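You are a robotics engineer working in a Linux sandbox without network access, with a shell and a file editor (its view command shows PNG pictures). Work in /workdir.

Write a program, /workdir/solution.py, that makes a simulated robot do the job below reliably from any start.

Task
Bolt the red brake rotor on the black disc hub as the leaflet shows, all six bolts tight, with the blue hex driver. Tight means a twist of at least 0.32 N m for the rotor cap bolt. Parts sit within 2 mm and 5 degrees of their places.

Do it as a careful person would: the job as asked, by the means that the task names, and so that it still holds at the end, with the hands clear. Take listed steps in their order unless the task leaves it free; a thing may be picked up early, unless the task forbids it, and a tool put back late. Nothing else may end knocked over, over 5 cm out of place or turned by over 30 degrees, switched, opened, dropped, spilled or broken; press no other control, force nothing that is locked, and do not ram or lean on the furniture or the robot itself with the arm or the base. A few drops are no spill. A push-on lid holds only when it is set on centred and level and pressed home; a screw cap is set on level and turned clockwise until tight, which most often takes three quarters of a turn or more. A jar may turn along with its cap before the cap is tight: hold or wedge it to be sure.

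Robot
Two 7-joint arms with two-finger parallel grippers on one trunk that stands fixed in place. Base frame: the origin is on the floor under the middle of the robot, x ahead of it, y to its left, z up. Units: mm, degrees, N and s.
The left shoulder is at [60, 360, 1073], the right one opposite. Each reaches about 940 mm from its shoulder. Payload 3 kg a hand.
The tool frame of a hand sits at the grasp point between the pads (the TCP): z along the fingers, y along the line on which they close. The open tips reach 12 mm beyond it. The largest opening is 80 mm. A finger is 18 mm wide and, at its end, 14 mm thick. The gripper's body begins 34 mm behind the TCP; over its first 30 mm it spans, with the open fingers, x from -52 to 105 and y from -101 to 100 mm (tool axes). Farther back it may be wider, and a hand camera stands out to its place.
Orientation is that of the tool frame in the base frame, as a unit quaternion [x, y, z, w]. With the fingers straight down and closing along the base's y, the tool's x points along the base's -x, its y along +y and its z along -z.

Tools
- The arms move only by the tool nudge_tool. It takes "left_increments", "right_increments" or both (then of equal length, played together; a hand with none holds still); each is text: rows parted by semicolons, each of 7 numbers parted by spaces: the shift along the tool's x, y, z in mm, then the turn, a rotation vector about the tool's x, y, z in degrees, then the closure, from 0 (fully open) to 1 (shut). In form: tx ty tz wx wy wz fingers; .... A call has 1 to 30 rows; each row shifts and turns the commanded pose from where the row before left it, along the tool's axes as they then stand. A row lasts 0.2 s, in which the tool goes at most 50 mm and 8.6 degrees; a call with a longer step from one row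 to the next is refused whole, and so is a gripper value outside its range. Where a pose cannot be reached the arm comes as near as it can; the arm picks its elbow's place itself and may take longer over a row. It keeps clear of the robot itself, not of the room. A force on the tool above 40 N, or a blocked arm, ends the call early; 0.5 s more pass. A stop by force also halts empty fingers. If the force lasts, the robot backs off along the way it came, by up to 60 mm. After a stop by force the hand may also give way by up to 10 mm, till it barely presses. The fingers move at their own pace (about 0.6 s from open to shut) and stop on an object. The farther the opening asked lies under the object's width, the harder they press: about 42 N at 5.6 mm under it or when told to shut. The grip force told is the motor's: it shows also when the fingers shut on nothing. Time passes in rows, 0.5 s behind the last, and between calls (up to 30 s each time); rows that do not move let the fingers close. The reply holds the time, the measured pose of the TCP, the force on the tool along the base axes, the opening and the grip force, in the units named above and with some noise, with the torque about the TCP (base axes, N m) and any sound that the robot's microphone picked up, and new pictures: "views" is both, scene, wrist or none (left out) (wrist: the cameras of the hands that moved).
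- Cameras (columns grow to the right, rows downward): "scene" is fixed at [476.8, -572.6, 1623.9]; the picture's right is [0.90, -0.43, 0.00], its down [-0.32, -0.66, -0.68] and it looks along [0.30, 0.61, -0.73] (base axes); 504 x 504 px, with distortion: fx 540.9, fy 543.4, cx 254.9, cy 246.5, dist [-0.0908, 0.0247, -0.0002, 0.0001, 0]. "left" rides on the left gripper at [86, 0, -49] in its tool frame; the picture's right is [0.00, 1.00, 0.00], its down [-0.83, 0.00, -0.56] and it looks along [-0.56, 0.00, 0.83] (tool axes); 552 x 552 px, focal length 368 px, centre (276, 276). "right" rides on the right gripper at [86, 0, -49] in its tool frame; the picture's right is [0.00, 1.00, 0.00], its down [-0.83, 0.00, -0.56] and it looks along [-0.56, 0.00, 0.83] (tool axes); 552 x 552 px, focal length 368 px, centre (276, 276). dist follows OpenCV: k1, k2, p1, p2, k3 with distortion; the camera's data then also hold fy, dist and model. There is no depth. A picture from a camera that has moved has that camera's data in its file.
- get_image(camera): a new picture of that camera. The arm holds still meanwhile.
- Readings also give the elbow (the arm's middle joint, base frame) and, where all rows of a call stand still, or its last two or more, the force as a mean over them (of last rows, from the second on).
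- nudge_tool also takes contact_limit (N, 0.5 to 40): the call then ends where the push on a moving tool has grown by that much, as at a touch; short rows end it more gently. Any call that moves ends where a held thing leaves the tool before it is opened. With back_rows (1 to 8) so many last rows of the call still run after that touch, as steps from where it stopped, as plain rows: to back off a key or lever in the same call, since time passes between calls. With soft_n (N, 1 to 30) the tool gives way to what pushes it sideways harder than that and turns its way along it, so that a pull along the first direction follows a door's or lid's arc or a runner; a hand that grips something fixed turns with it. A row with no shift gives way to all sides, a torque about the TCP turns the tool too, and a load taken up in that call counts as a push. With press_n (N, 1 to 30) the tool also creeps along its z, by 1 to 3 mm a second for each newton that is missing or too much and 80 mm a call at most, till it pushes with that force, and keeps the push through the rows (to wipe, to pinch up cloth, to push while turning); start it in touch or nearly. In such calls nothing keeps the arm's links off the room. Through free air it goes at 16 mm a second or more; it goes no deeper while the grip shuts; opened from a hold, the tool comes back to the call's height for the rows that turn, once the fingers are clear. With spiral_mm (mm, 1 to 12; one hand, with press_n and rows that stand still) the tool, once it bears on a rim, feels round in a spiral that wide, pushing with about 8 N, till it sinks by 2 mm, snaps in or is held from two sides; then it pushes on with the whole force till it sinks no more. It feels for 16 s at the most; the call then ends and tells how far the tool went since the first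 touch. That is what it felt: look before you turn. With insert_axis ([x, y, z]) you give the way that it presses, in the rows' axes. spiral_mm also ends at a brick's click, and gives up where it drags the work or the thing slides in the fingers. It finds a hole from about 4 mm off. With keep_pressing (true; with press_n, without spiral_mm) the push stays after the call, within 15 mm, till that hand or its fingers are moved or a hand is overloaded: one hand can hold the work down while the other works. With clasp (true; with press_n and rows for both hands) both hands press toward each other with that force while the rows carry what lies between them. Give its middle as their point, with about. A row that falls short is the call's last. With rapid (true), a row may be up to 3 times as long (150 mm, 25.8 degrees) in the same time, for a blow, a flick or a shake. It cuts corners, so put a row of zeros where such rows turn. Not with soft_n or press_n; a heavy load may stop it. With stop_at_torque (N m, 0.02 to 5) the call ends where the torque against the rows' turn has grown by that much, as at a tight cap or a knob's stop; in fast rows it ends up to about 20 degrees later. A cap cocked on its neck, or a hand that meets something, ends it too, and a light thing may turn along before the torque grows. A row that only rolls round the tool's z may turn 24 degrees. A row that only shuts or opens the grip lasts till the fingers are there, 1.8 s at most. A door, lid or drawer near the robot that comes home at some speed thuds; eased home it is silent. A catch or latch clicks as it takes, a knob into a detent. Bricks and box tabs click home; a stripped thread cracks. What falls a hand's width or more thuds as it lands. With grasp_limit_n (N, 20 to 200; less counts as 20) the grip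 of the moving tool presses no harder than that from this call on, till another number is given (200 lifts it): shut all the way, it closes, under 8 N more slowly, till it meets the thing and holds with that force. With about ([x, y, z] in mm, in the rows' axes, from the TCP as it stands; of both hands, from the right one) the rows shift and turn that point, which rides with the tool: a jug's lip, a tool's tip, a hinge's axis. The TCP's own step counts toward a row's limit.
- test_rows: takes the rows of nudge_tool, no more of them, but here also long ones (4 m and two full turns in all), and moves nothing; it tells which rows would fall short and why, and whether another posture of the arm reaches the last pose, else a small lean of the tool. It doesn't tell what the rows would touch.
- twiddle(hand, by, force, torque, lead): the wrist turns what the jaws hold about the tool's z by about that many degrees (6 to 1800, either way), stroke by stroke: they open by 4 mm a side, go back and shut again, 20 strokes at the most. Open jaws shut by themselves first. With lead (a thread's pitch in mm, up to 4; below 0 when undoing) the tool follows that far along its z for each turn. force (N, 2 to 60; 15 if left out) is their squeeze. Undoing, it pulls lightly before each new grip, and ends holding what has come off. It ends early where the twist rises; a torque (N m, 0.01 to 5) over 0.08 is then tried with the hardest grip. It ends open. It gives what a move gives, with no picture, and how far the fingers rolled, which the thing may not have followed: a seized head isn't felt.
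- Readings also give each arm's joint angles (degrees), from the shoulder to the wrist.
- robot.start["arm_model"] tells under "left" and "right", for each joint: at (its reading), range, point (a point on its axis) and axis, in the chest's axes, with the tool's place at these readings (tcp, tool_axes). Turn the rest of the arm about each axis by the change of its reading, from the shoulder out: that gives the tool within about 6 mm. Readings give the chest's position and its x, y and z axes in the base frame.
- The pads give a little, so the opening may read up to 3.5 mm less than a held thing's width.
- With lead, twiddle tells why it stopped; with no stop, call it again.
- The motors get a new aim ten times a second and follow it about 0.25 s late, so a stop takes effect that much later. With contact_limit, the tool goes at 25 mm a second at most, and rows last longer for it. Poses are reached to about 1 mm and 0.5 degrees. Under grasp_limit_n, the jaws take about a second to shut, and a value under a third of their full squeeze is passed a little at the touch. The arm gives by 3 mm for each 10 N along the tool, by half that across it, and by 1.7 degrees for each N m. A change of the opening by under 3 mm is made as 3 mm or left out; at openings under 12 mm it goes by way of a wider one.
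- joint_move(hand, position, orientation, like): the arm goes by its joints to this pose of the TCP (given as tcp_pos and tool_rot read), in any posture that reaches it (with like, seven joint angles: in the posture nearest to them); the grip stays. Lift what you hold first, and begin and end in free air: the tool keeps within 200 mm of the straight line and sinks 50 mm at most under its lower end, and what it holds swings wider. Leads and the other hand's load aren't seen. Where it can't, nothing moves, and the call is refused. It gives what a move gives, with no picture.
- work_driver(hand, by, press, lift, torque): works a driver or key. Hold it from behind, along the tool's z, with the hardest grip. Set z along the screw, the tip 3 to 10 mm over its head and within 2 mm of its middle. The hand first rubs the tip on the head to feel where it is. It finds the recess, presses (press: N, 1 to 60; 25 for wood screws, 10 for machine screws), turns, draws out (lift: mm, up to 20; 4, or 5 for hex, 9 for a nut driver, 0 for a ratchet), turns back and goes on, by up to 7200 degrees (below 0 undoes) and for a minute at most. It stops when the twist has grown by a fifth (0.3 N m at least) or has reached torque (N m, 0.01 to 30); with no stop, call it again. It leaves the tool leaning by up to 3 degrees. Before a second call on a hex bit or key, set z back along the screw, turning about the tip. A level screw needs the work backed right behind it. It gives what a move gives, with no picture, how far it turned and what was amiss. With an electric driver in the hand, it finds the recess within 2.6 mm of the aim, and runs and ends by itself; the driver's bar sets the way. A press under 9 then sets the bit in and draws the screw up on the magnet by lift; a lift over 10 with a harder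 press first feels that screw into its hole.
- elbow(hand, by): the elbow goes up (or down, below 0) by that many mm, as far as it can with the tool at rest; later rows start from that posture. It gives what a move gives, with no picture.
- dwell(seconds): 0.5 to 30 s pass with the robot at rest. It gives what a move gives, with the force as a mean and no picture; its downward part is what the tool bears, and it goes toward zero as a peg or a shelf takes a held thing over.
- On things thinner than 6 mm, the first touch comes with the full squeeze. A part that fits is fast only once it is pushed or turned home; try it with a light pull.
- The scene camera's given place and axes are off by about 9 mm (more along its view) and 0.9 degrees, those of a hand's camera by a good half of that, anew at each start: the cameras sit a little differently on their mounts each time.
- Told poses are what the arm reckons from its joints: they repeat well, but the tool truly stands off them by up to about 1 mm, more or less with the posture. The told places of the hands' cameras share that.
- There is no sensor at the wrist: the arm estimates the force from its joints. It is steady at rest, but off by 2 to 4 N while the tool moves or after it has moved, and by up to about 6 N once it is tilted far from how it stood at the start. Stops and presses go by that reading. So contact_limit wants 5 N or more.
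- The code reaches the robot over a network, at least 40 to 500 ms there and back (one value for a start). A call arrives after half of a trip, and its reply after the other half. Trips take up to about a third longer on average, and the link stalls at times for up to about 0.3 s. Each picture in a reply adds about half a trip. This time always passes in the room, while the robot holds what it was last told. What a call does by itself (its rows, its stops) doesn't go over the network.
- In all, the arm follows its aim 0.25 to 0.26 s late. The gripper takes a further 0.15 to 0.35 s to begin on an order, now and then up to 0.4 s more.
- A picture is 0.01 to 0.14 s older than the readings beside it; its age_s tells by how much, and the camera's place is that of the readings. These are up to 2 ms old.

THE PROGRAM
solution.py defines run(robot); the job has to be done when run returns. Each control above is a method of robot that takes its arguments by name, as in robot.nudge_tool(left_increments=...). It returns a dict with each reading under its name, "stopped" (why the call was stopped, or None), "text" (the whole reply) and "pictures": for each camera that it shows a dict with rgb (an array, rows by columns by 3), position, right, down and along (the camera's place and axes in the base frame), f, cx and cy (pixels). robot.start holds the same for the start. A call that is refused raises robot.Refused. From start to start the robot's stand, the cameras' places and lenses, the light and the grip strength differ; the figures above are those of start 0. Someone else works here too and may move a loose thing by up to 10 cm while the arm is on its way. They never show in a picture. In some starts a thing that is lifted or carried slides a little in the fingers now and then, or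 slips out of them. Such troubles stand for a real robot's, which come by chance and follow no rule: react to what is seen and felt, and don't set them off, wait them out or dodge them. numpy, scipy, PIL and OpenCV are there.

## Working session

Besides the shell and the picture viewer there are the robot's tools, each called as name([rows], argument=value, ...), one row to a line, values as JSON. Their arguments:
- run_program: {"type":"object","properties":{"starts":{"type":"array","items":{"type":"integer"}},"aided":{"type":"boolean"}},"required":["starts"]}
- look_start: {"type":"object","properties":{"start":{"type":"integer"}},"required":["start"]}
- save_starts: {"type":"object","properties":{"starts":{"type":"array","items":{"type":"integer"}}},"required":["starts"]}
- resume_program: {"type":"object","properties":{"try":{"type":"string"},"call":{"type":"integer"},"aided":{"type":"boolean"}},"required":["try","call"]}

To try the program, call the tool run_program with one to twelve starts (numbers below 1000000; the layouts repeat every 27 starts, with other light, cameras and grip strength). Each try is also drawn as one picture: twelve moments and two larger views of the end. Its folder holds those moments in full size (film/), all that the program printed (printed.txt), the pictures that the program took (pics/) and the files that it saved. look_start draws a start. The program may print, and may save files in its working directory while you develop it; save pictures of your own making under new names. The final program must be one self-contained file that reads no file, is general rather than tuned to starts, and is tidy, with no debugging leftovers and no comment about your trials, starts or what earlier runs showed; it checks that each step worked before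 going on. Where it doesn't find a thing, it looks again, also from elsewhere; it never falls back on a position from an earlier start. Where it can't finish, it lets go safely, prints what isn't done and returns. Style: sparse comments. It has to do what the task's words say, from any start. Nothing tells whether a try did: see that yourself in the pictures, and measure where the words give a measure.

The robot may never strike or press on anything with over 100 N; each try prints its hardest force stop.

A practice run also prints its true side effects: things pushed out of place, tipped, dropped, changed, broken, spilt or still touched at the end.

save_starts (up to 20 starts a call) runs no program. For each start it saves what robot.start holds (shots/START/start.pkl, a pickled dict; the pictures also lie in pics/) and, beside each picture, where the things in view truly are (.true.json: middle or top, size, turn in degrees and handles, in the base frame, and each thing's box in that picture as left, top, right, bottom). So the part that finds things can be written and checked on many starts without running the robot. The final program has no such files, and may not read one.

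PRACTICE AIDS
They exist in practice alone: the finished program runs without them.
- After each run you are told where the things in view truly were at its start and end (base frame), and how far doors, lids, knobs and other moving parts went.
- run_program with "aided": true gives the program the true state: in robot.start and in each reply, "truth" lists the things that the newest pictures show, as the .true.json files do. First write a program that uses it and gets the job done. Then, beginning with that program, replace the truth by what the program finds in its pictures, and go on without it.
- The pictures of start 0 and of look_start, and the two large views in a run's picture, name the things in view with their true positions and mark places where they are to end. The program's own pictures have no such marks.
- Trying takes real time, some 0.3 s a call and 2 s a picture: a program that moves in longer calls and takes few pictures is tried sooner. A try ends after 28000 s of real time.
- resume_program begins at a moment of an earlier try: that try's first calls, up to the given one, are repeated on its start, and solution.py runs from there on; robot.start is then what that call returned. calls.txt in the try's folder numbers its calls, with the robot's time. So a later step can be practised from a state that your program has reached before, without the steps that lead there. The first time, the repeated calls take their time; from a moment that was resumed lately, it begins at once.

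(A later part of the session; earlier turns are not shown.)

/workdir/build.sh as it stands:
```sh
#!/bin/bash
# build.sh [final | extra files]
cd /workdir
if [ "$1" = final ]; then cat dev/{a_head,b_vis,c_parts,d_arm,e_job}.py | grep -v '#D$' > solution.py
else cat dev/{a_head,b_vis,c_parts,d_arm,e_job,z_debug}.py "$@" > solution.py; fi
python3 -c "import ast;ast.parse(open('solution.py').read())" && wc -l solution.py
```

```bash
cd /workdir; sed -n 1,330p dev/e_job.py
```

```text
# ---------------------------------------------------------------- the job

PLATE = [((-57, 57), (-62, 62), (-400, 400))]
LEAFLET = np.vstack([box([63 + z / 2], range(-270, 151, 15), [z - 48]) for z in range(0, 266, 15)])
SHAPES = {
    'hub': np.vstack([circle(r, vec(z=z)) for r, z in ((5, 15), (9.5, 10), (16, 4), (18, -90))]
                     + [circle(29, vec(z=z)) for z in range(-72, 0, 11)]
                     + [box(np.linspace(-57, 57, 17), np.linspace(-62, 62, 17), [-107]) @ rot('z', -30)]),
    'rotor': np.vstack([circle(r, n=r) for r in (80, 65, 50, 35)]),
    'peg': np.vstack([cylinder(23, -20, -2), circle(12, vec(z=4))]),
    'rack': box((-7, 7), np.linspace(-82, 82, 25), (2, -10)),
    'driver': np.vstack([box(range(-39, 40, 6), (-8, 8), (-9.5, 9.5)), box([0], [0], range(-114, -9, 6))]),
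    'block': np.vstack([box(*[range(-16, 17, 8)] * 2, (0, -20)), LEAFLET])}
LOOKOUTS = [(vec(), -10), (vec(0, 110), -40), (vec(0, -110), 30), (vec(100), 10), (vec(-100), 0)]
DRIVING_RANGE = 754.0
RIM_GRIPS = [hand_pose(polar(71.2, a, z), a + side) for z in (2, 6, 9.7) for a in range(17, 360, 60) for side in (90, -90)]
ORDER = (0, 120, 240, 180, 60, 300)
BOLT_GRIPS = [(least, *grip) for least in (8, 4) for grip in ((0, 0), (8, 3.5), (15, 4))]
PECKS, BESIDE = [vec(), vec(), vec(0.7), vec(-0.7)], vec(0, 7)
STARTED, SOCKET, TIP_GAP, SAG = 10.0, 3.2, 0.8, 0.7
WOUND_BACK = 185
PATIENCE = 10


def over_head(head, yaw, pitch, offset):
    """The fingertips end just short of a bolt head's underside; the bolt lies offset toward the camera."""
    R = hand_pose(head, yaw, pitch).R
    depth = HEAD_HEIGHT - TIP_GAP - (9 - offset) * np.sin(np.radians(pitch))
    return Pose(head - UP * depth - R @ vec(offset, 0, FINGERTIP), R)


def seen(name, model, view, guesses, free=FLAT, reaches=(6, 4, 2.5, 2), least=0.45):
    """The model's pose in the picture, fitted from the first guess that leads to a good match, or else the best."""
    best, found = least, None
    for guess in guesses:
        pose = fit(model, [view], guess, free, reaches)
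        score = match(model, [view], pose)
        if score >= best:
            best, found = score, pose
        if best > least + 0.12:
            break
    dbg('seen', name, found or pose, best if found else score, 'moved', (found or pose).p - guesses[0].p, 'tried', [g is guess for g in guesses].index(True))  #D
    if not found:
        raise Trouble(f'the {name} is not where it should be')
    return found


def around(pose):
    return [pose.moved(shift) for shift in sorted(box(*[range(-6, 7, 3)] * 2, [0]), key=level)]


def slid(view, held, droops=(0,)):
    """The poses that a held thing may have come to in the fingers, the nearest first."""
    slides = sorted(box(droops, range(-24, 25, 4), (0, 4, 8, 12, -4)), key=lambda s: np.linalg.norm(s * [3, 1, 1]))
    return [view.tool @ Pose(vec(z=z), spin([x, y, 0])) @ held for x, y, z in slides]


class Job:
    def __init__(self, robot):
        self.left, self.right = Arm(robot, 'left'), Arm(robot, 'right')
        self.at, self.board, self.home, self.first_hole = {}, None, None, None
        self.surveyed = self.mounted = self.inspected = False
        self.slots, self.heights, self.tight = list(SLOTS), [], 0

    def next_step(self):
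        due, started = 3 if self.tight < 3 else 6, len(self.heights)
        driving = self.surveyed and self.tight < due <= started
        if self.right.holds == 'driver':
            return self.tighten if driving else self.return_driver
        if not self.surveyed:
            return self.survey
        if not self.mounted:
            return self.mount_rotor if self.room_for_hub(self.at['hub'].p) > -5 else self.move_hub
        if driving:
            return self.take_driver
        if self.right.holds:
            return self.start_bolt
        if started + len(self.slots) < 6:
            return self.check_bolt
        if started < 6:
            return self.take_bolt
        return None if self.inspected else self.inspect

    def obstacles(self, *without):
        return np.vstack([pose(SHAPES[name]) for name, pose in self.at.items() if name not in without])

    def room(self, tool, opening, points):
        """The margin by which the hand clears these points and the board, here and on its way."""
        way = [tool.moved(UP * z) for z in ((0,) if tool.tilt < 45 else (0, 30, 60, 90))]
        body = min(*(hand_clearance(t, points) - 3 for t in way), tool(CORNERS)[:, 2].min() - self.board)
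        return min(body - 3, finger_clearance(tool, opening, points) - 1)

    # ------------------------------------------------------------ finding

    def seek(self, name, arm, centre, find, measure):
        """Looks round centre from one side after another, until a close look bears out what was found."""
        views = []
        for shift, roll in LOOKOUTS:
            views.append(arm.look_at(centre + shift, 380, roll))
            guess = find(views, centre + shift)
            pose = guess and measure(guess)
            if pose:
                self.at[name] = pose
                dbg(name, pose)  #D
                return pose
        raise Trouble(f'the {name} was not found')

    def seek_colour(self, name, arm, centre, mark, size, measure):
        def find(views, at):
            return len(views) > 1 and densest(views[-2:], mark, size, vec(at[0], at[1], centre[2]), (240, 240, 72))

        return self.seek(name, arm, centre, find, measure)

    def calibrated(self, arm, model, views, guess):
        before = arm.mount.copy()
        pose = fit(model, views, guess, reaches=(8, 5, 3, 2), calibrate=True)
        dbg('cal', arm.mount, [match(model, [v], pose) for v in views])  #D
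        if match(model, views, pose) > 0.5:
            return pose
        arm.mount[:] = before

    def locate_rotor(self, arm, centre, distance, turns):
        def measure(guess):
            views = arm.look_round(guess.p, distance, turns)
            guess = densest(views, RED, 30, guess.p, (48, 48, 48))
            guess = guess and hunt(views, ROTOR_SKETCH, guess.p, 30, 80, 40)
            dbg('hunted', guess)  #D
            if self.board is None or self.mounted:
                return guess and self.calibrated(arm, ROTOR, views, upright(guess.p, guess.yaw))
            if guess:
                facing = sorted(views, key=lambda v: unit(guess.p - v.camera().p) @ guess.R[:, 2])[:2]
                pose = fit(ROTOR, facing, guess, FREE)
                return pose if match(ROTOR, facing, pose) > 0.45 else None

        return self.seek_colour('rotor', arm, centre, RED, 30, measure)

    def locate_rack(self, centre):
        def measure(guess):
            views = self.right.look_round(guess.p, 240, ((0, 15), (-50,), (60,)))
            guess = find_rack(views[0], guess.p, 30, self.board)
            guess = guess and fit(RACK, views[:1], guess, FLAT, (10, 6))
            if 'rack' not in self.at:
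                return guess and self.calibrated(self.right, RACK, views, guess)
            pose = guess and fit(RACK, views, guess, FLAT)
            return pose if pose and match(RACK, views, pose) > 0.4 else None

        return self.seek('rack', self.right, centre, lambda views, at: find_rack(views[-1], at, 220, self.board), measure)

    def locate_driver(self, centre):
        def measure(guess):
            views = self.right.look_round(guess.p, 190, ((70,), (10,)))
            guess = densest(views, BLUE, 15, guess.p, (40, 40, 40))
            pose = guess and fit(HANDLE, views, hunt(views, DRIVER_SKETCH[:1], guess.p, 25, 0, 100), reaches=(10, 6, 3, 2))
            dbg('handle', pose, pose and match(HANDLE, views, pose))  #D
            return pose if pose and match(HANDLE, views, pose) > 0.5 else None

        return self.seek_colour('driver', self.right, centre, BLUE, 15, measure)

    def measure_hub(self, arm, guess):
        views = [arm.look_at(guess.p, 170, roll, 8) for roll in (-30, 30)]
        pose, square = fit_hub(views, guess), self.at['rack'].yaw - 30
        pose = upright(pose.p, square + wrap(pose.yaw - square, 60))
        dbg('hub', pose, match(HUB_HOLES, views, pose), match(HUB_BODY, views, pose))  #D
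        return pose if match(HUB_HOLES, views, pose) > 0.45 else None

    def locate_hub(self, arm, centre):
        z = self.board + HUB_HEIGHT
        return self.seek('hub', arm, vec(centre[0], centre[1], z - 40),
                         lambda views, at: find_hub(views[-1], at, 130, z), lambda guess: self.measure_hub(arm, guess))

    def locate_assembly(self):
        hub = self.at['hub']
        rotor = self.locate_rotor(self.right, hub.p, 190, ((10, 15), (-60,), (90,), (170,)))
        self.at['rotor'] = upright(rotor.p, hub.yaw + wrap(rotor.yaw - hub.yaw, 60))
        self.at['hub'] = self.at['rotor'].moved(-2 * UP)

    def hub_is_covered(self):
        offset = self.at['rotor'].p - self.at['hub'].p if 'hub' in self.at else vec(np.inf)
        return level(offset) < 90 and offset[2] > -25

    def survey(self):
        for arm in (self.left, self.right):
            if arm.holds != 'bolt':
                arm.let_go()
            arm.park()
        if self.mounted:
            self.locate_assembly()
        else:
            rotor = self.locate_rotor(self.left, vec(720, 130, 870), 235, ((0, 12), (-50,), (50,)))
            self.board = self.at.setdefault('peg', rotor).p[2] - PEG_HEIGHT
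            self.left.floor = self.right.floor = self.board + HUB_HEIGHT + 38
            self.left.park()
        rack = self.locate_rack(vec(700, -170, self.board))
        driver = self.locate_driver(vec(rack.p[0] + 80, rack.p[1], self.board + 60))
        self.home = self.home or driver
        self.at.setdefault('block', upright(driver(TIP) + UP * BLOCK_HEIGHT, rack.yaw))
        if not self.hub_is_covered():
            self.locate_hub(self.right, self.at['hub'].p if 'hub' in self.at else (rotor.p + rack.p) / 2 + vec(30))
        self.surveyed = True

    # ------------------------------------------------------------ the hub

    def room_for_plate(self, p):
        return gap(PLATE, upright(p, self.at['hub'].yaw + 30).inverse()(self.obstacles('hub')))

    def room_for_hub(self, p):
        """The least margin of the hub at p: to the driver's upright reach, the other things and the board's edge."""
        rack = self.at['rack']
        return min(DRIVING_RANGE - level(p - self.right.shoulder), min(level(p - rack(slot)) for slot in SLOTS) - 128,
                   level(p - self.at['block'].p) - 125, rack.inverse()(p)[0] + 42)

    def move_hub(self):
        hub = self.at['hub']
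        places = [p for p in hub.p + box(np.arange(-240, 121, 3), np.arange(-150, 151, 3), [0])
                  if DRIVING_RANGE - 50 < level(p - self.right.shoulder) < DRIVING_RANGE]
        margins = [min(self.room_for_hub(p), self.room_for_plate(p) - 5, 10) for p in places]
        margin, place = max(zip(margins, places), key=lambda pair: pair[0] - 0.01 * level(pair[1] - hub.p))
        dbg('place', place, margin)  #D
        if margin < -2:
            raise Trouble('there is no room for the hub within reach')
        corners = [hub.p + (place - hub.p) * share for share in (0.5, vec(1, 0), vec(0, 1))]
        corner = max(corners, key=lambda corner: min(self.room_for_plate(p) for end in (hub.p, place)
                                                     for p in np.linspace(corner, end, 6, endpoint=False)))
        self.carry_hub(hub, [corner, place])

    def carry_hub(self, hub, stations):
        """The hub is too heavy to pinch, so it hangs by its flange on the heels of the pads."""
        arm, others = self.right, self.obstacles('hub')

        def hook(yaw):
            R = hand_pose(hub.p, yaw, 40).R
            return Pose(hub.p + polar(-13.5, yaw, UNDER_FLANGE - 2.5) - R @ PAD_HEEL, R)

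        yaw = max((arm.yaw_at(hub.p, roll) for roll in (0, -20, 20, -40, 40)),
                  key=lambda yaw: min(hand_clearance(hook(yaw), others), 15, arm.spare(hook(yaw).moved(UP * 30))))
        ahead = polar(1, yaw)
        arm.open(80)
        arm.travel(hook(yaw) @ Pose(vec(z=-45)), hold=2)
        hub = seen('hub', FLANGES, arm.look(), [hub], (0, 1, 2), least=0.34)
        grip = hook(yaw)
        if arm.touch(grip, 3, 8):
            raise Trouble('the fingers met the hub')
        arm.settle(grip)
        try:
            arm.open(38)
            unloaded, grip = arm.force[2], grip.moved(3 * ahead)
            arm.go(grip.moved(UP * 2), grip.moved(UP * 28), mm=2, hold=3)
            dbg('borne', unloaded - arm.force[2], arm.width)  #D
            if arm.width > 46 or unloaded - arm.force[2] < 12:
                raise Trouble('the hub does not hang on the fingers')
            for station in stations:
                if arm.touch(grip.moved(station - hub.p + 25 * ahead + UP * 28), 5, 9, slack=6):
                    raise Trouble('the hub met something')
        finally:
            self.set_hub_down(Pose([*arm.aim.p[:2], grip.p[2]], grip.R), ahead)
        self.at['hub'] = hub.moved(stations[-1] - hub.p)

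    def set_hub_down(self, grip, ahead):
        """The hub hangs aslant and lands on its far edge; the hand comes back with it as it rights itself."""
        arm = self.right
        free = grip.moved(-28 * ahead - UP)
        if arm.pose.p[2] > grip.p[2] + 8:
            arm.go(grip.moved(UP * 22), grip.moved(UP * 8 - 24 * ahead), mm=1.5)
        arm.settle(free)
        for _ in range(3):
            if arm.pose.p[2] > free.p[2] + 1.5:
                arm.correct()
                arm.go(free, hold=2)
        arm.open(80)
        if arm.touch(free @ Pose(vec(z=-45)), 4, 7):
            raise Trouble('the fingers do not come free of the hub')

    # ------------------------------------------------------------ the rotor

    def take_rotor(self, seat):
        """Takes the rotor by its brake track, between two spokes; gives its pose in the hand."""
        arm, rotor, others = self.left, self.at['rotor'], self.obstacles('rotor')

        def merit(grip):
            pick, place = rotor @ grip, seat @ grip
            if not (arm.reaches(pick) and arm.reaches(place)) or lowest_fingertip(pick, 28) < self.board - 1:
                return -np.inf
            room = min(self.room(pick, 28, others), self.room(place, 28, others), 12)
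            return room - 0.02 * level(pick.p - arm.shoulder) - grip.p[2] - 100 * (room < 0)

        arm.open(28)
        grips = sorted(RIM_GRIPS, key=merit, reverse=True)
        grip = next((g for g in grips if merit(g) > -100 and arm.manages(rotor @ g, seat @ g)), None)
        dbg('grip', grip, grip and merit(grip), merit(grips[0]))  #D
        if not grip:
            raise Trouble('there is no room for the hand at the rotor')
        arm.travel(rotor @ grip.moved(UP * 30), hold=2)
        rotor = seen('rotor', ROTOR, arm.look(), around(rotor), FREE)
        if arm.touch(rotor @ grip, 4, 8):
            raise Trouble('the fingers met the rotor')
        arm.shut('rotor', rotor(circle(80)))
        arm.go(arm.aim.moved(rotor.R[:, 2] * 20), mm=4)
        return grip.inverse()

    def mount_rotor(self):
        arm, hub = self.left, self.at['hub']
        self.right.park()
        if not self.hub_is_covered():
            hub = self.at['hub'] = self.measure_hub(arm, hub) or self.locate_hub(arm, hub.p)
        if self.room_for_hub(hub.p) < -8:
            raise Trouble('the hub stands badly for the work')
        yaw = self.at['rotor'].yaw
        seat = upright(hub.p + 2 * UP, yaw + wrap(hub.yaw - yaw, 60))
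        held = self.take_rotor(seat)
        arm.travel((seat @ held.inverse()).moved(UP * 30), mm=25, degrees=5, hold=2)
        for height in (6, 4.5):
            view = arm.look()
            held = view.tool.inverse() @ seen('rotor', ROTOR, view, slid(view, held, (0, -5, 5)), FREE)
            arm.go((seat @ held.inverse()).moved(UP * height), mm=3, hold=2, contact_limit=7)
        arm.touch((seat @ held.inverse()).moved(-UP * 4), 0.6, 6)
        rest = arm.pose(held.p)[2] - seat.p[2]
        dbg('set', rest, arm.pose @ held)  #D
        if not -2.4 < rest < 3.5:
            raise Trouble('the rotor does not come to rest on the hub')
        arm.open(27)
        arm.go(arm.aim.moved(UP * 25), mm=5)
        views = [arm.look_at(hub.p, 190, roll, 5) for roll in (-30, 30)]
        rotor, cap = fit(ROTOR, views, seat, FREE), fit(CAP, views, hub, (0, 1))
        dbg('mounted', rotor, match(ROTOR, views, rotor), cap, match(CAP, views, cap), hub)  #D
        if match(ROTOR, views, rotor) < 0.45 or np.linalg.norm(rotor.p - cap.p - 2 * UP) > 1.2 or rotor.tilt > 1.5:
            raise Trouble('the rotor is not seated')
        self.at['rotor'], self.mounted = rotor, True
        self.first_hole = min(HOLES, key=lambda a: abs(wrap(hub.yaw + a - self.at['rack'].yaw + 90)))
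```

```bash
cd /workdir; sed -n 331,800p dev/e_job.py; cat dev/z_debug.py dev/drop.py dev/h_rotor1.py dev/off.py resume.sh
```

```text
        arm.park()
        self.locate_assembly()

    # ------------------------------------------------------------ the bolts

    def hole(self, number, height=0.0):
        """A point over one of the holes, that high above the rotor."""
        return self.at['rotor'](polar(HOLE_RADIUS, self.first_hole + ORDER[number], height))

    def see_rotor(self, view):
        self.at['rotor'] = seen('rotor', ROTOR, view, [self.at['rotor']], LEVEL, least=0.4)

    def see_rack(self, view):
        model = RACK + [head_at(slot + UP * HEAD_HEIGHT) for slot in self.slots]
        self.at['rack'] = seen('rack', model, view, around(self.at['rack']), least=0.4)

    def plan_bolt(self, head, neighbours):
        """How to take this bolt and how to hold it over its hole, clear of everything else."""
        arm, others, hole = self.right, self.obstacles(), self.hole(len(self.heights), STARTED)
        inward = bearing(self.at['rotor'].p - hole)
        for least, pitch, offset in BOLT_GRIPS:
            turns = (180, 170, 190) + (0, 10, -10) * (pitch == 0)
            places = {over_head(hole, inward + turn, pitch, offset): abs(wrap(turn, 180)) for turn in turns}
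            picks = [over_head(head, self.at['rack'].yaw + yaw, pitch, offset) for yaw in range(0, 360, 10)
                     if abs(wrap(yaw - 90, 180)) > 15]
            rooms = {p: min(hand_clearance(p.moved(UP * z), others) for z in (0, 15)) for p in picks
                     if arm.reaches(p) and finger_clearance(p, 13.5, neighbours) > 1.9}
            plans = {(pick, place): min(room, 22) - abs(arm.split(pick) - arm.split(place))[6] / 40 - skew / 3
                     for pick, room in rooms.items() if room > least for place, skew in places.items() if arm.reaches(place)}
            if plans:
                dbg('plan', pitch, offset, max(rooms.values()), *max(plans, key=plans.get))  #D
                return max(plans, key=plans.get)
        raise Trouble('there is no room for the hand at the rack')

    def take_bolt(self):
        arm, rack = self.right, self.at['rack']
        slot, *others = sorted(self.slots, key=lambda slot: -level(rack(slot) - self.at['hub'].p))
        head = rack(slot) + UP * HEAD_HEIGHT
        neighbours = np.reshape([rack(circle(4, other + UP * 3)) for other in others], (-1, 3))
        pick, self.place = self.plan_bolt(head, neighbours)
        arm.open(13.5)
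        arm.travel(pick.moved(UP * 16), hold=2)
        view = arm.look()
        self.see_rack(view)
        bolt = seen('bolt', HEAD, view, [Pose(self.at['rack'](slot) + UP * HEAD_HEIGHT)], (0, 1), (4, 2))
        pick = pick.moved(bolt.p - head)
        arm.go(pick.moved(UP * 3), mm=4)
        if not arm.touch(pick.moved(-UP * 4.5), 0.7) or abs(arm.pose.p[2] - pick.p[2] + TIP_GAP) > 2:
            raise Trouble('the rack was not felt where it was seen')
        dbg('felt', arm.pose.p - pick.p)  #D
        bolt.p[2] += arm.pose.p[2] - pick.p[2] + TIP_GAP
        arm.go(Pose([*arm.aim.p[:2], arm.pose.p[2] + TIP_GAP], arm.aim.R))
        arm.shut('bolt', bolt.p)
        self.bolt = Pose(arm.pose.inverse()(bolt.p - UP * SAG) * [1, 0, 1], self.place.R.T)
        arm.go(arm.aim.moved(UP * 13), mm=3)
        self.taken, self.slots = slot, others

    def lower_bolt(self, R, mouth, see, depth):
        """Feels the held bolt into the hole at mouth() and lets go of it there; tells whether it went in."""
        arm = self.right

        def tip_at(point):
            return Pose(mouth()(point) + UP * BOLT_LENGTH - R @ self.bolt.p, R)

        def hover(height):
            # Drawn toward the camera, the tip shows against the plain surface round the hole.
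            return tip_at(UP * height) @ Pose(vec(1 + Pose(vec(), R).tilt / 3))

        arm.travel(hover(5), mm=30, hold=2)
        flat = tip_at(vec()).p[2]
        for attempt, miss in enumerate(PECKS):
            if attempt:
                # The camera can't tell a bolt that has slid down from one that is off sideways, so its height is felt.
                arm.go(tip_at(UP * 6), tip_at(BESIDE + UP * 6), mm=3)
                if not arm.touch(tip_at(BESIDE - UP * 6), 0.6):
                    break
                flat = arm.pose.p[2]
                dbg('flat', tip_at(vec()).p[2] - flat, arm.width)  #D
                arm.go(tip_at(BESIDE + UP * 12), hover(12), hover(5.5), mm=4, hold=2)
            view = arm.look()
            see(view)
            self.see_bolt(view, mouth().p[2] + view.tool.p[2] - flat if attempt else None)
            arm.settle(tip_at(miss + UP * 3))
            arm.touch(tip_at(miss - UP * (depth + 3)), 0.6)
            dbg('depth', flat - arm.pose.p[2], arm.pose.p - tip_at(miss).p, self.bolt)  #D
            if flat - arm.pose.p[2] > depth - 1.5:
                arm.open(13.5)
                arm.go(arm.pose.moved(UP * 22), mm=4)
                return True
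        arm.go(arm.pose.moved(UP * 8), mm=3)
        return False

    def see_bolt(self, view, tip_height):
        bolt = view.tool @ self.bolt
        if tip_height:
            bolt.p[2] = tip_height + BOLT_LENGTH
        view.hide(bolt(cylinder(3.5, -HEAD_HEIGHT, 0)))
        shanks = [bolt.moved(polar(x, view.tool.yaw)) for x in (0, -2, 2, -4)]
        self.bolt = view.tool.inverse() @ seen('bolt', SHANK, view, shanks, (0, 1), (5, 3, 2), 0.2)
        self.bolt.p[1] /= 2

    def start_bolt(self):
        def mouth():
            hole = self.hole(len(self.heights))
            return upright(hole, bearing(hole - self.at['rotor'].p))

        if not self.lower_bolt(self.place.R, mouth, self.see_rotor, 3):
            self.return_bolt()
            raise Trouble('the bolt does not enter its hole')

    def return_bolt(self):
        if self.lower_bolt(self.right.source.R, lambda: self.at['rack'] @ Pose(self.taken), self.see_rack, 6):
            self.slots.append(self.taken)

    def check_bolt(self):
        arm, number = self.right, len(self.heights)
        above = Pose(self.hole(number, STARTED + 22) - self.place.R @ self.bolt.p, self.place.R)
        (arm.go if level(arm.aim.p - above.p) < 5 else arm.travel)(above, hold=2)
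        view = arm.look()
        self.see_rotor(view)
        head = self.hole(number, STARTED)
        if level(seen('bolt', RECESS, view, [Pose(head)], (0, 1), (4, 2), 0.35).p - head) > 2.2:
            raise Trouble('the bolt does not stand in its hole')
        self.heights.append(STARTED)

    # ------------------------------------------------------------ the driver

    def see_driver(self, view, free=(0, 1, 2)):
        """Finds the driver in the hand: its handle, its tip, and from both its lean."""
        for _ in range(3):
            handle = seen('driver', HANDLE, view, slid(view, self.handle)[:None if 2 in free else 1], free, least=0.35)
            tips = [fit(SHAFT, [view], handle @ Pose(TIP + vec(x)), (0, 1), (4, 2)) for x in (0, shaft_end(view, handle))]
            poses = [handle.moved(0, np.degrees(np.cross(unit(tip.p - handle.p), handle.R[:, 2]))) for tip in tips]
            kept, swung = (match(HANDLE, [view], fit(HANDLE, [view], pose, free)) for pose in poses)
            self.handle = view.tool.inverse() @ poses[int(swung > kept + 0.06)]
        self.tip = self.handle(TIP)
        dbg('driver', self.handle, self.tip)  #D

    def take_driver(self):
        arm, driver, others = self.right, self.at['driver'], self.obstacles('driver')
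        grips = [arm.leaned(hand_pose(driver.p, driver.yaw + turn), driver(TIP)) for turn in (0, 180)]
        grip = max(filter(arm.can_roll, grips), key=lambda g: min(hand_clearance(g, others), 20) + arm.split(g)[6] / 200)
        arm.open(40)
        arm.travel(arm.leaned(grip.moved(UP * 40), grip.p), hold=2)
        self.at['driver'] = seen('driver', HANDLE, arm.look(), around(driver))
        grip = self.at['driver'] @ driver.inverse() @ grip
        if arm.touch(grip, 5, 8):
            raise Trouble('the fingers met the driver')
        arm.shut('driver', self.at['driver'](TIP))
        self.handle, tip = Pose(vec(), DOWN), self.at['driver'](TIP)
        self.tip = self.handle(TIP)
        arm.go(*(arm.leaned(grip.moved(UP * z), tip + UP * z) for z in (20, 40, 64)), mm=6, hold=2)
        self.see_driver(arm.look())

    def over_screw(self, point):
        """The hand, wound back for a stroke, with the tip at this point."""
        arm = self.right
        R = hand_pose(point, arm.yaw_at(point, WOUND_BACK)).R
        return arm.leaned(Pose(point - R @ self.tip + UP * 4, R), point).moved(-UP * 4)

    def torque_up(self, slack_width):
        """Turns on in small steps until the handle prises the fingers apart or the twist is high."""
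        arm = self.right
        rest = arm.twist
        for _ in range(10):
            if not arm.can_roll(arm.aim @ Pose(vec(), rot('z', 3.5))):
                break
            arm.roll(3.5, self.tip, 4, after=3)
            if arm.width > slack_width + 0.25 or arm.twist - rest > 0.75:
                return True
        return False

    def draw_bit(self, unwind):
        """A bit under twist sticks in its socket: unwind it first, and pull no harder than a touch."""
        arm = self.right
        for turn in (unwind, 4, -8, 12):
            arm.roll(-turn, self.tip, 6, after=1)
            if not arm.touch(arm.pose.moved(UP * 8), 2, 7):
                return
        raise Trouble('the bit sticks in the bolt')

    def aim_driver(self, number):
        """A picture leaves the driver's depth in the fingers vague, so its tip is set on the rotor between two bolts."""
        arm = self.right

        def look(point, free):
            arm.go(self.over_screw(point), mm=4, hold=2)
            view = arm.look()
            self.see_rotor(view)
            self.see_driver(view, free)

        spot = self.at['rotor'](polar(24, self.first_hole + ORDER[number] + 30))
        arm.go(self.over_screw(arm.aim(self.tip) * [1, 1, 0] + UP * (spot[2] + 18)), mm=4)
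        look(spot + UP * 18, (0, 1, 2))
        if not arm.touch(self.over_screw(spot - UP * 7), 1.5):
            raise Trouble('the driver does not meet the rotor')
        dbg('felt tip', arm.pose(self.tip) - spot)  #D
        self.handle.p[2] += arm.pose(self.tip)[2] - self.hole(number)[2]
        self.tip = self.handle(TIP)
        arm.go(self.over_screw(spot + UP * (STARTED + 4)), mm=4)
        look(self.hole(number, STARTED + 3), (0, 1))
        if abs(self.handle.p[2]) > 6 or self.handle.tilt > 2.5:
            raise Trouble('the driver has slid in the fingers')

    def tighten(self):
        arm, number, sunk = self.right, self.tight, False
        arm.travel(self.over_screw(self.hole(number, 28)), mm=30)
        for _ in range(16):
            before = self.heights[number]
            if not sunk:
                self.aim_driver(number)
                slack_width = arm.width
            goal = self.over_screw(self.hole(number, before + 2.5))
            arm.aim.p[2] = arm.pose.p[2]
            arm.settle(goal)
            angle, step, torque = (300, 20, 0.6) if before > HEAD_HEIGHT + 1.5 else (240, 9, 0.35)
            stopped = arm.roll(angle, self.tip, step, before=[0] * 3, press_n=6, stop_at_torque=torque)
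            height = arm.pose(self.tip)[2] + SOCKET - self.hole(number)[2]
            dbg('stroke', before, height, stopped)  #D
            if stopped and abs(height - HEAD_HEIGHT) < 2.3 and self.torque_up(slack_width):
                self.tight, self.heights[number] = number + 1, HEAD_HEIGHT
                return self.draw_bit(11)
            sunk = 0.15 < before - height < 3.2
            if sunk:
                self.heights[number] = height
            if stopped:
                self.draw_bit(4)
            arm.roll(arm.split(arm.aim)[6] - arm.split(goal)[6], self.tip, 24, before=[0 if stopped else -10.5, 0])
        raise Trouble('the driver does not take the bolt')

    def return_driver(self):
        arm = self.right
        yaw = arm.split(arm.source)[6]
        R = rot('z', yaw + wrap(self.home.yaw - yaw, 180))

        def at(depth):
            tip = self.at['block'].p - UP * depth
            return arm.leaned(Pose(tip, R) @ Pose(-TIP) @ self.handle.inverse(), tip)

        arm.travel(at(-26), mm=30, hold=2)
        view = arm.look()
        self.see_driver(view)
        mouth = seen('block', BLOCK, view, around(self.at['block']))
        for miss in [vec(), *circle(1.2, n=4)]:
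            self.at['block'] = mouth.moved(miss)
            arm.settle(at(-3))
            if not arm.touch(at(6), 1):
                break
            arm.go(at(-3))
        else:
            raise Trouble('the driver does not enter its block')
        arm.go(at(20), at(BLOCK_HEIGHT - 3), mm=4, contact_limit=8)
        arm.touch(at(BLOCK_HEIGHT + 3), 1)
        dbg('stowed', arm.pose(self.tip) - self.at['block'].p)  #D
        arm.open(40)
        arm.go(arm.leaned(arm.aim.moved(UP * 35), arm.aim.p), mm=8)

    # ------------------------------------------------------------ the end

    def inspect(self):
        views = [self.right.look_at(self.at['rotor'].p, 150, roll) for roll in (-30, 60, 150)]
        self.at['rotor'] = fit(ROTOR, views, self.at['rotor'])
        for number in range(6):
            heads = [fit(HEAD, views, Pose(self.hole(number, z)), (0, 1, 2), (4, 2)) for z in (HEAD_HEIGHT, STARTED)]
            head = max(heads, key=lambda head: match(HEAD, views, head))
            self.heights[number] = head.p[2] - self.hole(number)[2]
            dbg('head', number, head.p - self.hole(number), match(HEAD, views, head))  #D
            if match(HEAD, views, head) < 0.3 or self.heights[number] > HEAD_HEIGHT + 1.2:
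                self.tight = min(self.tight, number)
        if self.tight < 6:
            raise Trouble('a bolt is not down on the rotor')
        self.inspected = True

    def finish(self):
        left, right = self.left, self.right
        put_back = {'bolt': [self.return_bolt], 'driver': [self.return_driver]}.get(right.holds, [])
        for action in (left.let_go, left.park, *put_back, right.let_go, right.park):
            try:
                action()
            except (Trouble, right.robot.Refused) as trouble:
                print(f'{action.__name__}: {trouble}')
        if self.inspected:
            print('Done: the rotor is on the hub and its six bolts are tight.')
        elif self.mounted:
            print(f'Not done: {len(self.heights)} of the 6 bolts are in and {self.tight} are tight.')
        else:
            print('Not done: the rotor is not on the hub and no bolt is in.')


def run(robot):
    job, troubles = Job(robot), 0
    while troubles < PATIENCE and (step := job.next_step()):
        try:
            step()
            mark(job, step.__name__)  #D
        except (Trouble, robot.Refused) as trouble:
            print(f'{step.__name__}: {trouble}')
            troubles += 1
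            job.surveyed = False
            for arm in (job.left, job.right):
                arm.aim = arm.pose
            failed(job, trouble)  #D
    job.finish()


# ---------------------------------------------------------------- development only
import pickle, sys, time, traceback
np.set_printoptions(suppress=True, precision=2, linewidth=220)
LOG, STATE = [], {'calls': 0, 'time': 0.0, 'seen': set(), 'out': open('trace.txt', 'w')}
Pose.__repr__ = lambda s: '<%.2f %.2f %.2f y%.2f t%.2f>' % (*s.p, s.yaw, s.tilt)


def dbg(*items):
    def show(v):
        return '%.2f' % v if isinstance(v, float) else '[%s]' % ' '.join(map(show, v)) if isinstance(v, (list, tuple)) else str(v)
    print('%4d %6.1f' % (STATE['calls'], STATE['time']), *map(show, items), file=STATE['out'], flush=True)


class Spy:
    def __init__(self, robot):
        self.robot, self.start, self.Refused = robot, robot.start, robot.Refused

    def __getattr__(self, name):
        def call(**kw):
            reply = getattr(self.robot, name)(**kw)
            STATE['calls'] += 1
            STATE['time'] = reply.get('time', STATE['time'])
            STATE['reply'] = reply
            if name == 'get_image':
                STATE['picture'] = reply['pictures'][kw['camera']]
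                STATE['truth'] = reply.get('truth', [])
            return reply
        return call


_send, _look = Arm.send, Arm.look


def send(self, rows, **options):
    try:
        return _send(self, rows, **options)
    finally:
        r, s = STATE['reply'], self.side
        dbg('   ', s[0], sys._getframe(1).f_code.co_name, len(rows), self.pose, 'e', self.pose.p - self.aim.p, 'f', r[s + '_ft_force'], 'tw', float(self.twist), 'w', self.width, 'g', r[s + '_grasp_force'],
            (r['stopped'] or '')[:100], 'OUT OF REACH' * ('out of reach' in r['text']), *[l for l in r['text'].split('\n') if 'sound' in l or 'first touch' in l])


def look(self):
    aim = self.aim
    view = _look(self)
    dbg('    look', len(LOG), 'e', view.tool.p - aim.p, Rotation.from_matrix(view.tool.R @ aim.R.T).as_rotvec(degrees=True))
    LOG.append(dict(side=self.side, tcp=view.tool.p, mount=self.mount.copy(), width=self.width, truth=STATE['truth'], where=sys._getframe(1).f_code.co_name))
    pickle.dump(dict(LOG[-1], picture=STATE['picture']), open('v%03d.pkl' % (len(LOG) - 1), 'wb'))
    for t in STATE['truth']:
        key = str((t['name'], t['centre'], t.get('yaw'), t.get('tilt')))
        if key not in STATE['seen'] and any(w in t['name'] for w in ('brake rotor', 'hub', 'hex', 'bolt')) and t['centre'][2] != 825:
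            STATE['seen'].add(key)
            dbg('        TRUE', t['name'], t['centre'], t.get('yaw'), t.get('tilt'), t.get('foot_top_z'))
    return view


Arm.send, Arm.look = send, look


def failed(job, trouble):
    dbg('##### TROUBLE', trouble)
    print('at call', STATE['calls'], STATE['time'])
    mark(job, 'trouble')
    for camera in ('scene', 'right'):
        for t in job.right.robot.get_image(camera=camera).get('truth', []):
            dbg('        NOW', t['name'], t['centre'], t.get('yaw'), t.get('tilt'), t.get('foot_top_z')) if any(w in t['name'] for w in ('red brake', 'hub', 'hex', 'bolt')) and t['centre'][2] != 825 else 0


def mark(job, name):
    dbg('=====', name)
    def plain(v):
        return ('Pose', v.p, v.R) if isinstance(v, Pose) else {k: plain(x) for k, x in v.items()} if isinstance(v, dict) else v
    state = {k: plain(v) for k, v in vars(job).items() if not isinstance(v, Arm)}
    for arm in (job.left, job.right):
        state[arm.side] = {k: plain(v) for k, v in vars(arm).items() if k != 'robot'}
    pickle.dump((STATE['calls'], state), open('state_%04d_%s.pkl' % (STATE['calls'], name), 'wb'))


def restored(robot, state):
    def rich(v):
        return Pose(*v[1:]) if isinstance(v, tuple) and v and isinstance(v[0], str) and v[0] == 'Pose' else {k: rich(x) for k, x in v.items()} if isinstance(v, dict) else v
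    STATE['calls'], state = state
    job = _Job.__new__(_Job)
    for side in ('left', 'right'):
        arm = Arm.__new__(Arm)
        vars(arm).update(rich(state.pop(side)), robot=robot)
        setattr(job, side, arm)
    vars(job).update(rich(state))
    return job


_run, _Job = run, Job


def run(robot):
    _run(Spy(robot))


# DROPS: {thing: how many times it is let go in mid-travel}
import random
_go = Arm.go
DROPPED = []
def go(self, *goals, **options):
    caller = sys._getframe(1)
    if not (caller.f_code.co_name == 'travel' and caller.f_back.f_code.co_name in ('mount_rotor', 'lower_bolt', 'tighten') and DROPS.get(self.holds, 0) > 0
            and caller.f_back.f_back.f_code.co_name != 'return_bolt' and random.random() < CHANCE):
        return _go(self, *goals, **options)
    DROPS[self.holds] -= 1
    rows = []
    self.send = lambda r, **o: rows.extend(r)
    _go(self, *goals, **options)
    del self.send
    at = random.randrange(0, max(1, min(len(rows) - 5, 13)))
    rows = rows[:at + 4]
    wide = 1 - (GRIP_WIDTHS[self.holds][1] + 6.5) / 80
    text = '; '.join(' '.join(f'{v:.4f}' for v in (*row, 1.0 if i < at else wide)) for i, row in enumerate(rows))
    self.read(self.robot.nudge_tool(**{self.side + '_increments': text})); self.aim = self.pose
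    dbg('DROPPED', self.holds, at, len(rows), self.pose)
    DROPPED.append(self.holds)
    _go(self, hold=2)
Arm.go = go
CHANCE = 1
DROPS = {'rotor': 1}
_next = _Job.next_step
_Job.next_step = lambda job: None if job.mounted and job.surveyed else _next(job)
import glob, pickle, sys, re
exec(''.join(open(f'/workdir/dev/{n}.py').read() for n in ('a_head', 'b_vis', 'c_parts', 'd_arm', 'e_job')))
np.set_printoptions(suppress=True, precision=2, linewidth=220)
Pose.__repr__ = lambda s: '<%.2f %.2f %.2f y%.2f t%.2f>' % (*s.p, s.yaw, s.tilt)
def told_tcp(p):
    return (Pose(p['position'], np.array([p['right'], p['down'], p['along']]).T) @ CAMERA.inverse()).p
def dbg(*a):
    if VERBOSE: print(*a)
VERBOSE = False
def job_of(f):
    def rich(v):
        return Pose(*v[1:]) if isinstance(v, tuple) and v and isinstance(v[0], str) and v[0] == 'Pose' else {k: rich(x) for k, x in v.items()} if isinstance(v, dict) else v
    _, state = pickle.load(open(f, 'rb'))
    job = Job.__new__(Job)
    for side in ('left', 'right'):
        arm = Arm.__new__(Arm)
        vars(arm).update(rich(state.pop(side)), robot=None)
        setattr(job, side, arm)
    vars(job).update(rich(state))
    return job
def looks(pattern, where=None):
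    for f in sorted(glob.glob(f'/workdir/runs/{pattern}/v*.pkl')):
        d = pickle.load(open(f, 'rb'))
        if where is None or d['where'] == where:
            v = View(d['picture'], d.get('tcp', told_tcp(d['picture'])), d['mount'], d['width']); v.file, v.truth, v.side = f, d['truth'], d['side']
            yield v
def after(v, word):
    n = int(v.file[-7:-4]); lines = open(v.file[:-8] + 'trace.txt').read().split('\n')
    i = next(k for k, l in enumerate(lines) if f' look {n} ' in l)
    for l in lines[i + 1:]:
        if ' look ' in l: return
        if l[12:].startswith(word): return l[12:]
def pose_of(text):
    x, y, z, yaw = map(float, re.search(r'<(\S+) (\S+) (\S+) y(\S+) ', text).groups())
    return upright(vec(x, y, z), yaw)
def draw(v, parts, scale=3, crop=None):
    im = cv2.resize(v.rgb.astype(np.uint8), None, fx=scale, fy=scale, interpolation=cv2.INTER_CUBIC)
    for model, pose in parts:
        e = find_edges(v, model, pose, 2)
        for uv in v.project(pose(e[:, :3])):
            cv2.circle(im, tuple(np.round((uv + .5) * scale - .5).astype(int)), 1, (0, 255, 0), -1)
    if crop is not None:
        c = (v.project(crop[0]) * scale).astype(int); h = crop[1] * scale
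        im = cv2.copyMakeBorder(im, h, h, h, h, cv2.BORDER_CONSTANT)[max(c[1], 0):max(c[1], 0) + 2 * h, max(c[0], 0):max(c[0], 0) + 2 * h]
    return im
def sheet(ims, cols=4, name='/workdir/v/a.png'):
    h, w = max(i.shape[0] for i in ims), max(i.shape[1] for i in ims)
    out = np.zeros((h * -(-len(ims) // cols), w * cols, 3), np.uint8)
    for k, i in enumerate(ims):
        out[k // cols * h:k // cols * h + i.shape[0], k % cols * w:k % cols * w + i.shape[1]] = i
    cv2.imwrite(name, out[..., ::-1])
#!/bin/bash
# resume.sh STATE_FILE [python lines file]: builds a solution that goes on from that state
cd /workdir
python3 - "$1" <<'PY' > /tmp/resume.py
import sys, base64
print("import base64\n_state = pickle.loads(base64.b64decode(%r))\nJob = lambda robot: restored(robot, _state)" % base64.b64encode(open(sys.argv[1], 'rb').read()))
PY
./build.sh /tmp/resume.py $2
```

```bash
cd /workdir; ./build.sh; grep -l "not in the fingers" runs/*/printed.txt | while read f; do d=$(dirname $f); if ! grep -q DROPPED $d/trace.txt 2>/dev/null; then echo $d $(grep "not in the fingers" $f | head -3 | tr '\n' '|'); fi; done; ls runs | wc -l
```

```text
1396 solution.py
runs/022_start102 Trouble: move_hub the hub is not in the fingers|
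runs/022_start104 Trouble: move_hub the hub is not in the fingers|
runs/022_start108 Trouble: move_hub the hub is not in the fingers|
runs/022_start110 Trouble: move_hub the hub is not in the fingers|
runs/025_start101 move_hub: the hub is not in the fingers|
runs/025_start104 move_hub: the hub is not in the fingers|move_hub: the hub is not in the fingers|move_hub: the hub is not in the fingers|
runs/025_start106 survey: the bolt is not in the fingers|survey: the bolt is not in the fingers|
runs/025_start108 move_hub: the hub is not in the fingers|move_hub: the hub is not in the fingers|move_hub: the hub is not in the fingers|
runs/025_start110 move_hub: the hub is not in the fingers|move_hub: the hub is not in the fingers|move_hub: the hub is not in the fingers|
runs/025_start2 move_hub: the hub is not in the fingers|
runs/032_start114 survey: the bolt is not in the fingers|
runs/032_start115 survey: the bolt is not in the fingers|
runs/032_start116 survey: the bolt is not in the fingers|
runs/032_start117 survey: the bolt is not in the fingers|
runs/032_start118 survey: the bolt is not in the fingers|
runs/032_start119 survey: the bolt is not in the fingers|
runs/032_start120 take_bolt: the bolt is not in the fingers|survey: the bolt is not in the fingers|
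runs/033_start123 start_bolt: the bolt is not in the fingers|
runs/033_start126 start_bolt: the bolt is not in the fingers|
runs/033_start127 survey: the bolt is not in the fingers|
runs/033_start128 tighten: the driver is not in the fingers|
runs/033_start132 survey: the bolt is not in the fingers|
runs/035_start123 start_bolt: the bolt is not in the fingers|
runs/035_start127 mount_rotor: the rotor is not in the fingers|
runs/035_start132 start_bolt: the bolt is not in the fingers|
runs/037_start143 raise Trouble(f'the {lost} is not in the fingers')|<run_path>.Trouble: the rotor is not in the fingers|
runs/037_start144 raise Trouble(f'the {lost} is not in the fingers')|<run_path>.Trouble: the rotor is not in the fingers|
runs/046_start169 start_bolt: the bolt is not in the fingers|
158
```

run_program(starts=[172,173], aided=true)

```text
start 172: the program ran to its end; ended at 1416 s after 653 calls; force stops 0; side effects: none; picture: runs/050_start172/film.png
truly, at the start (base frame, mm): red brake rotor middle [810.0, 140.0, 838.0], turned -70.0 degrees; rotor cap bolt middle [740.0, -130.0, 825.0], turned -90.0 degrees; rotor cap bolt middle [740.0, -158.0, 825.0], turned -90.0 degrees; rotor cap bolt middle [740.0, -186.0, 825.0], turned -90.0 degrees; rotor cap bolt middle [740.0, -214.0, 825.0], turned -90.0 degrees; rotor cap bolt middle [740.0, -242.0, 825.0], turned -90.0 degrees; rotor cap bolt middle [740.0, -270.0, 825.0], turned -90.0 degrees; blue hex driver middle [850.0, -220.0, 871.0], turned -90.0 degrees; rotor job board middle [790.0, -30.0, 824.0], turned -90.0 degrees; black disc hub middle [835.0, -30.0, 877.0], turned -90.0 degrees
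truly, at the end (base frame, mm): red brake rotor middle [712.0, 4.0, 931.0], turned -82.0 degrees; rotor cap bolt middle [732.0, -5.0, 931.0], turned -48.0 degrees; rotor cap bolt middle [692.0, 13.0, 931.0], turned -95.0 degrees; rotor cap bolt middle [730.0, 17.0, 931.0], turned -55.0 degrees; rotor cap bolt middle [714.0, -18.0, 931.0], turned -2.0 degrees
move_hub: the fingers do not come free of the hub
at call 56 112.6
mount_rotor: the rotor does not come to rest on the hub
at call 131 247.8
Done: the rotor is on the hub and its six bolts are tight.

start 173: the program ran to its end; ended at 1193 s after 574 calls; force stops 0; side effects: none; picture: runs/050_start173/film.png
truly, at the start (base frame, mm): red brake rotor middle [760.0, 190.0, 838.0], turned -70.0 degrees; rotor cap bolt middle [690.0, -80.0, 825.0], turned -90.0 degrees; rotor cap bolt middle [690.0, -108.0, 825.0], turned -90.0 degrees; rotor cap bolt middle [690.0, -136.0, 825.0], turned -90.0 degrees; rotor cap bolt middle [690.0, -164.0, 825.0], turned -90.0 degrees; rotor cap bolt middle [690.0, -192.0, 825.0], turned -90.0 degrees; rotor cap bolt middle [690.0, -220.0, 825.0], turned -90.0 degrees; blue hex driver middle [800.0, -170.0, 871.0], turned -90.0 degrees; green star driver middle [730.0, 479.0, 806.0], turned -90.0 degrees; rotor job board middle [740.0, 20.0, 824.0], turned -90.0 degrees; black disc hub middle [785.0, 20.0, 877.0], turned -90.0 degrees
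truly, at the end (base frame, mm): red brake rotor middle [660.0, 54.0, 931.0], turned -89.0 degrees; rotor cap bolt middle [640.0, 44.0, 931.0], turned -1.0 degrees; rotor cap bolt middle [642.0, 66.0, 931.0], turned -82.0 degrees; rotor cap bolt middle [680.0, 63.0, 931.0], turned -64.0 degrees; rotor cap bolt middle [659.0, 31.0, 931.0], turned -13.0 degrees
Done: the rotor is on the hub and its six bolts are tight.
```

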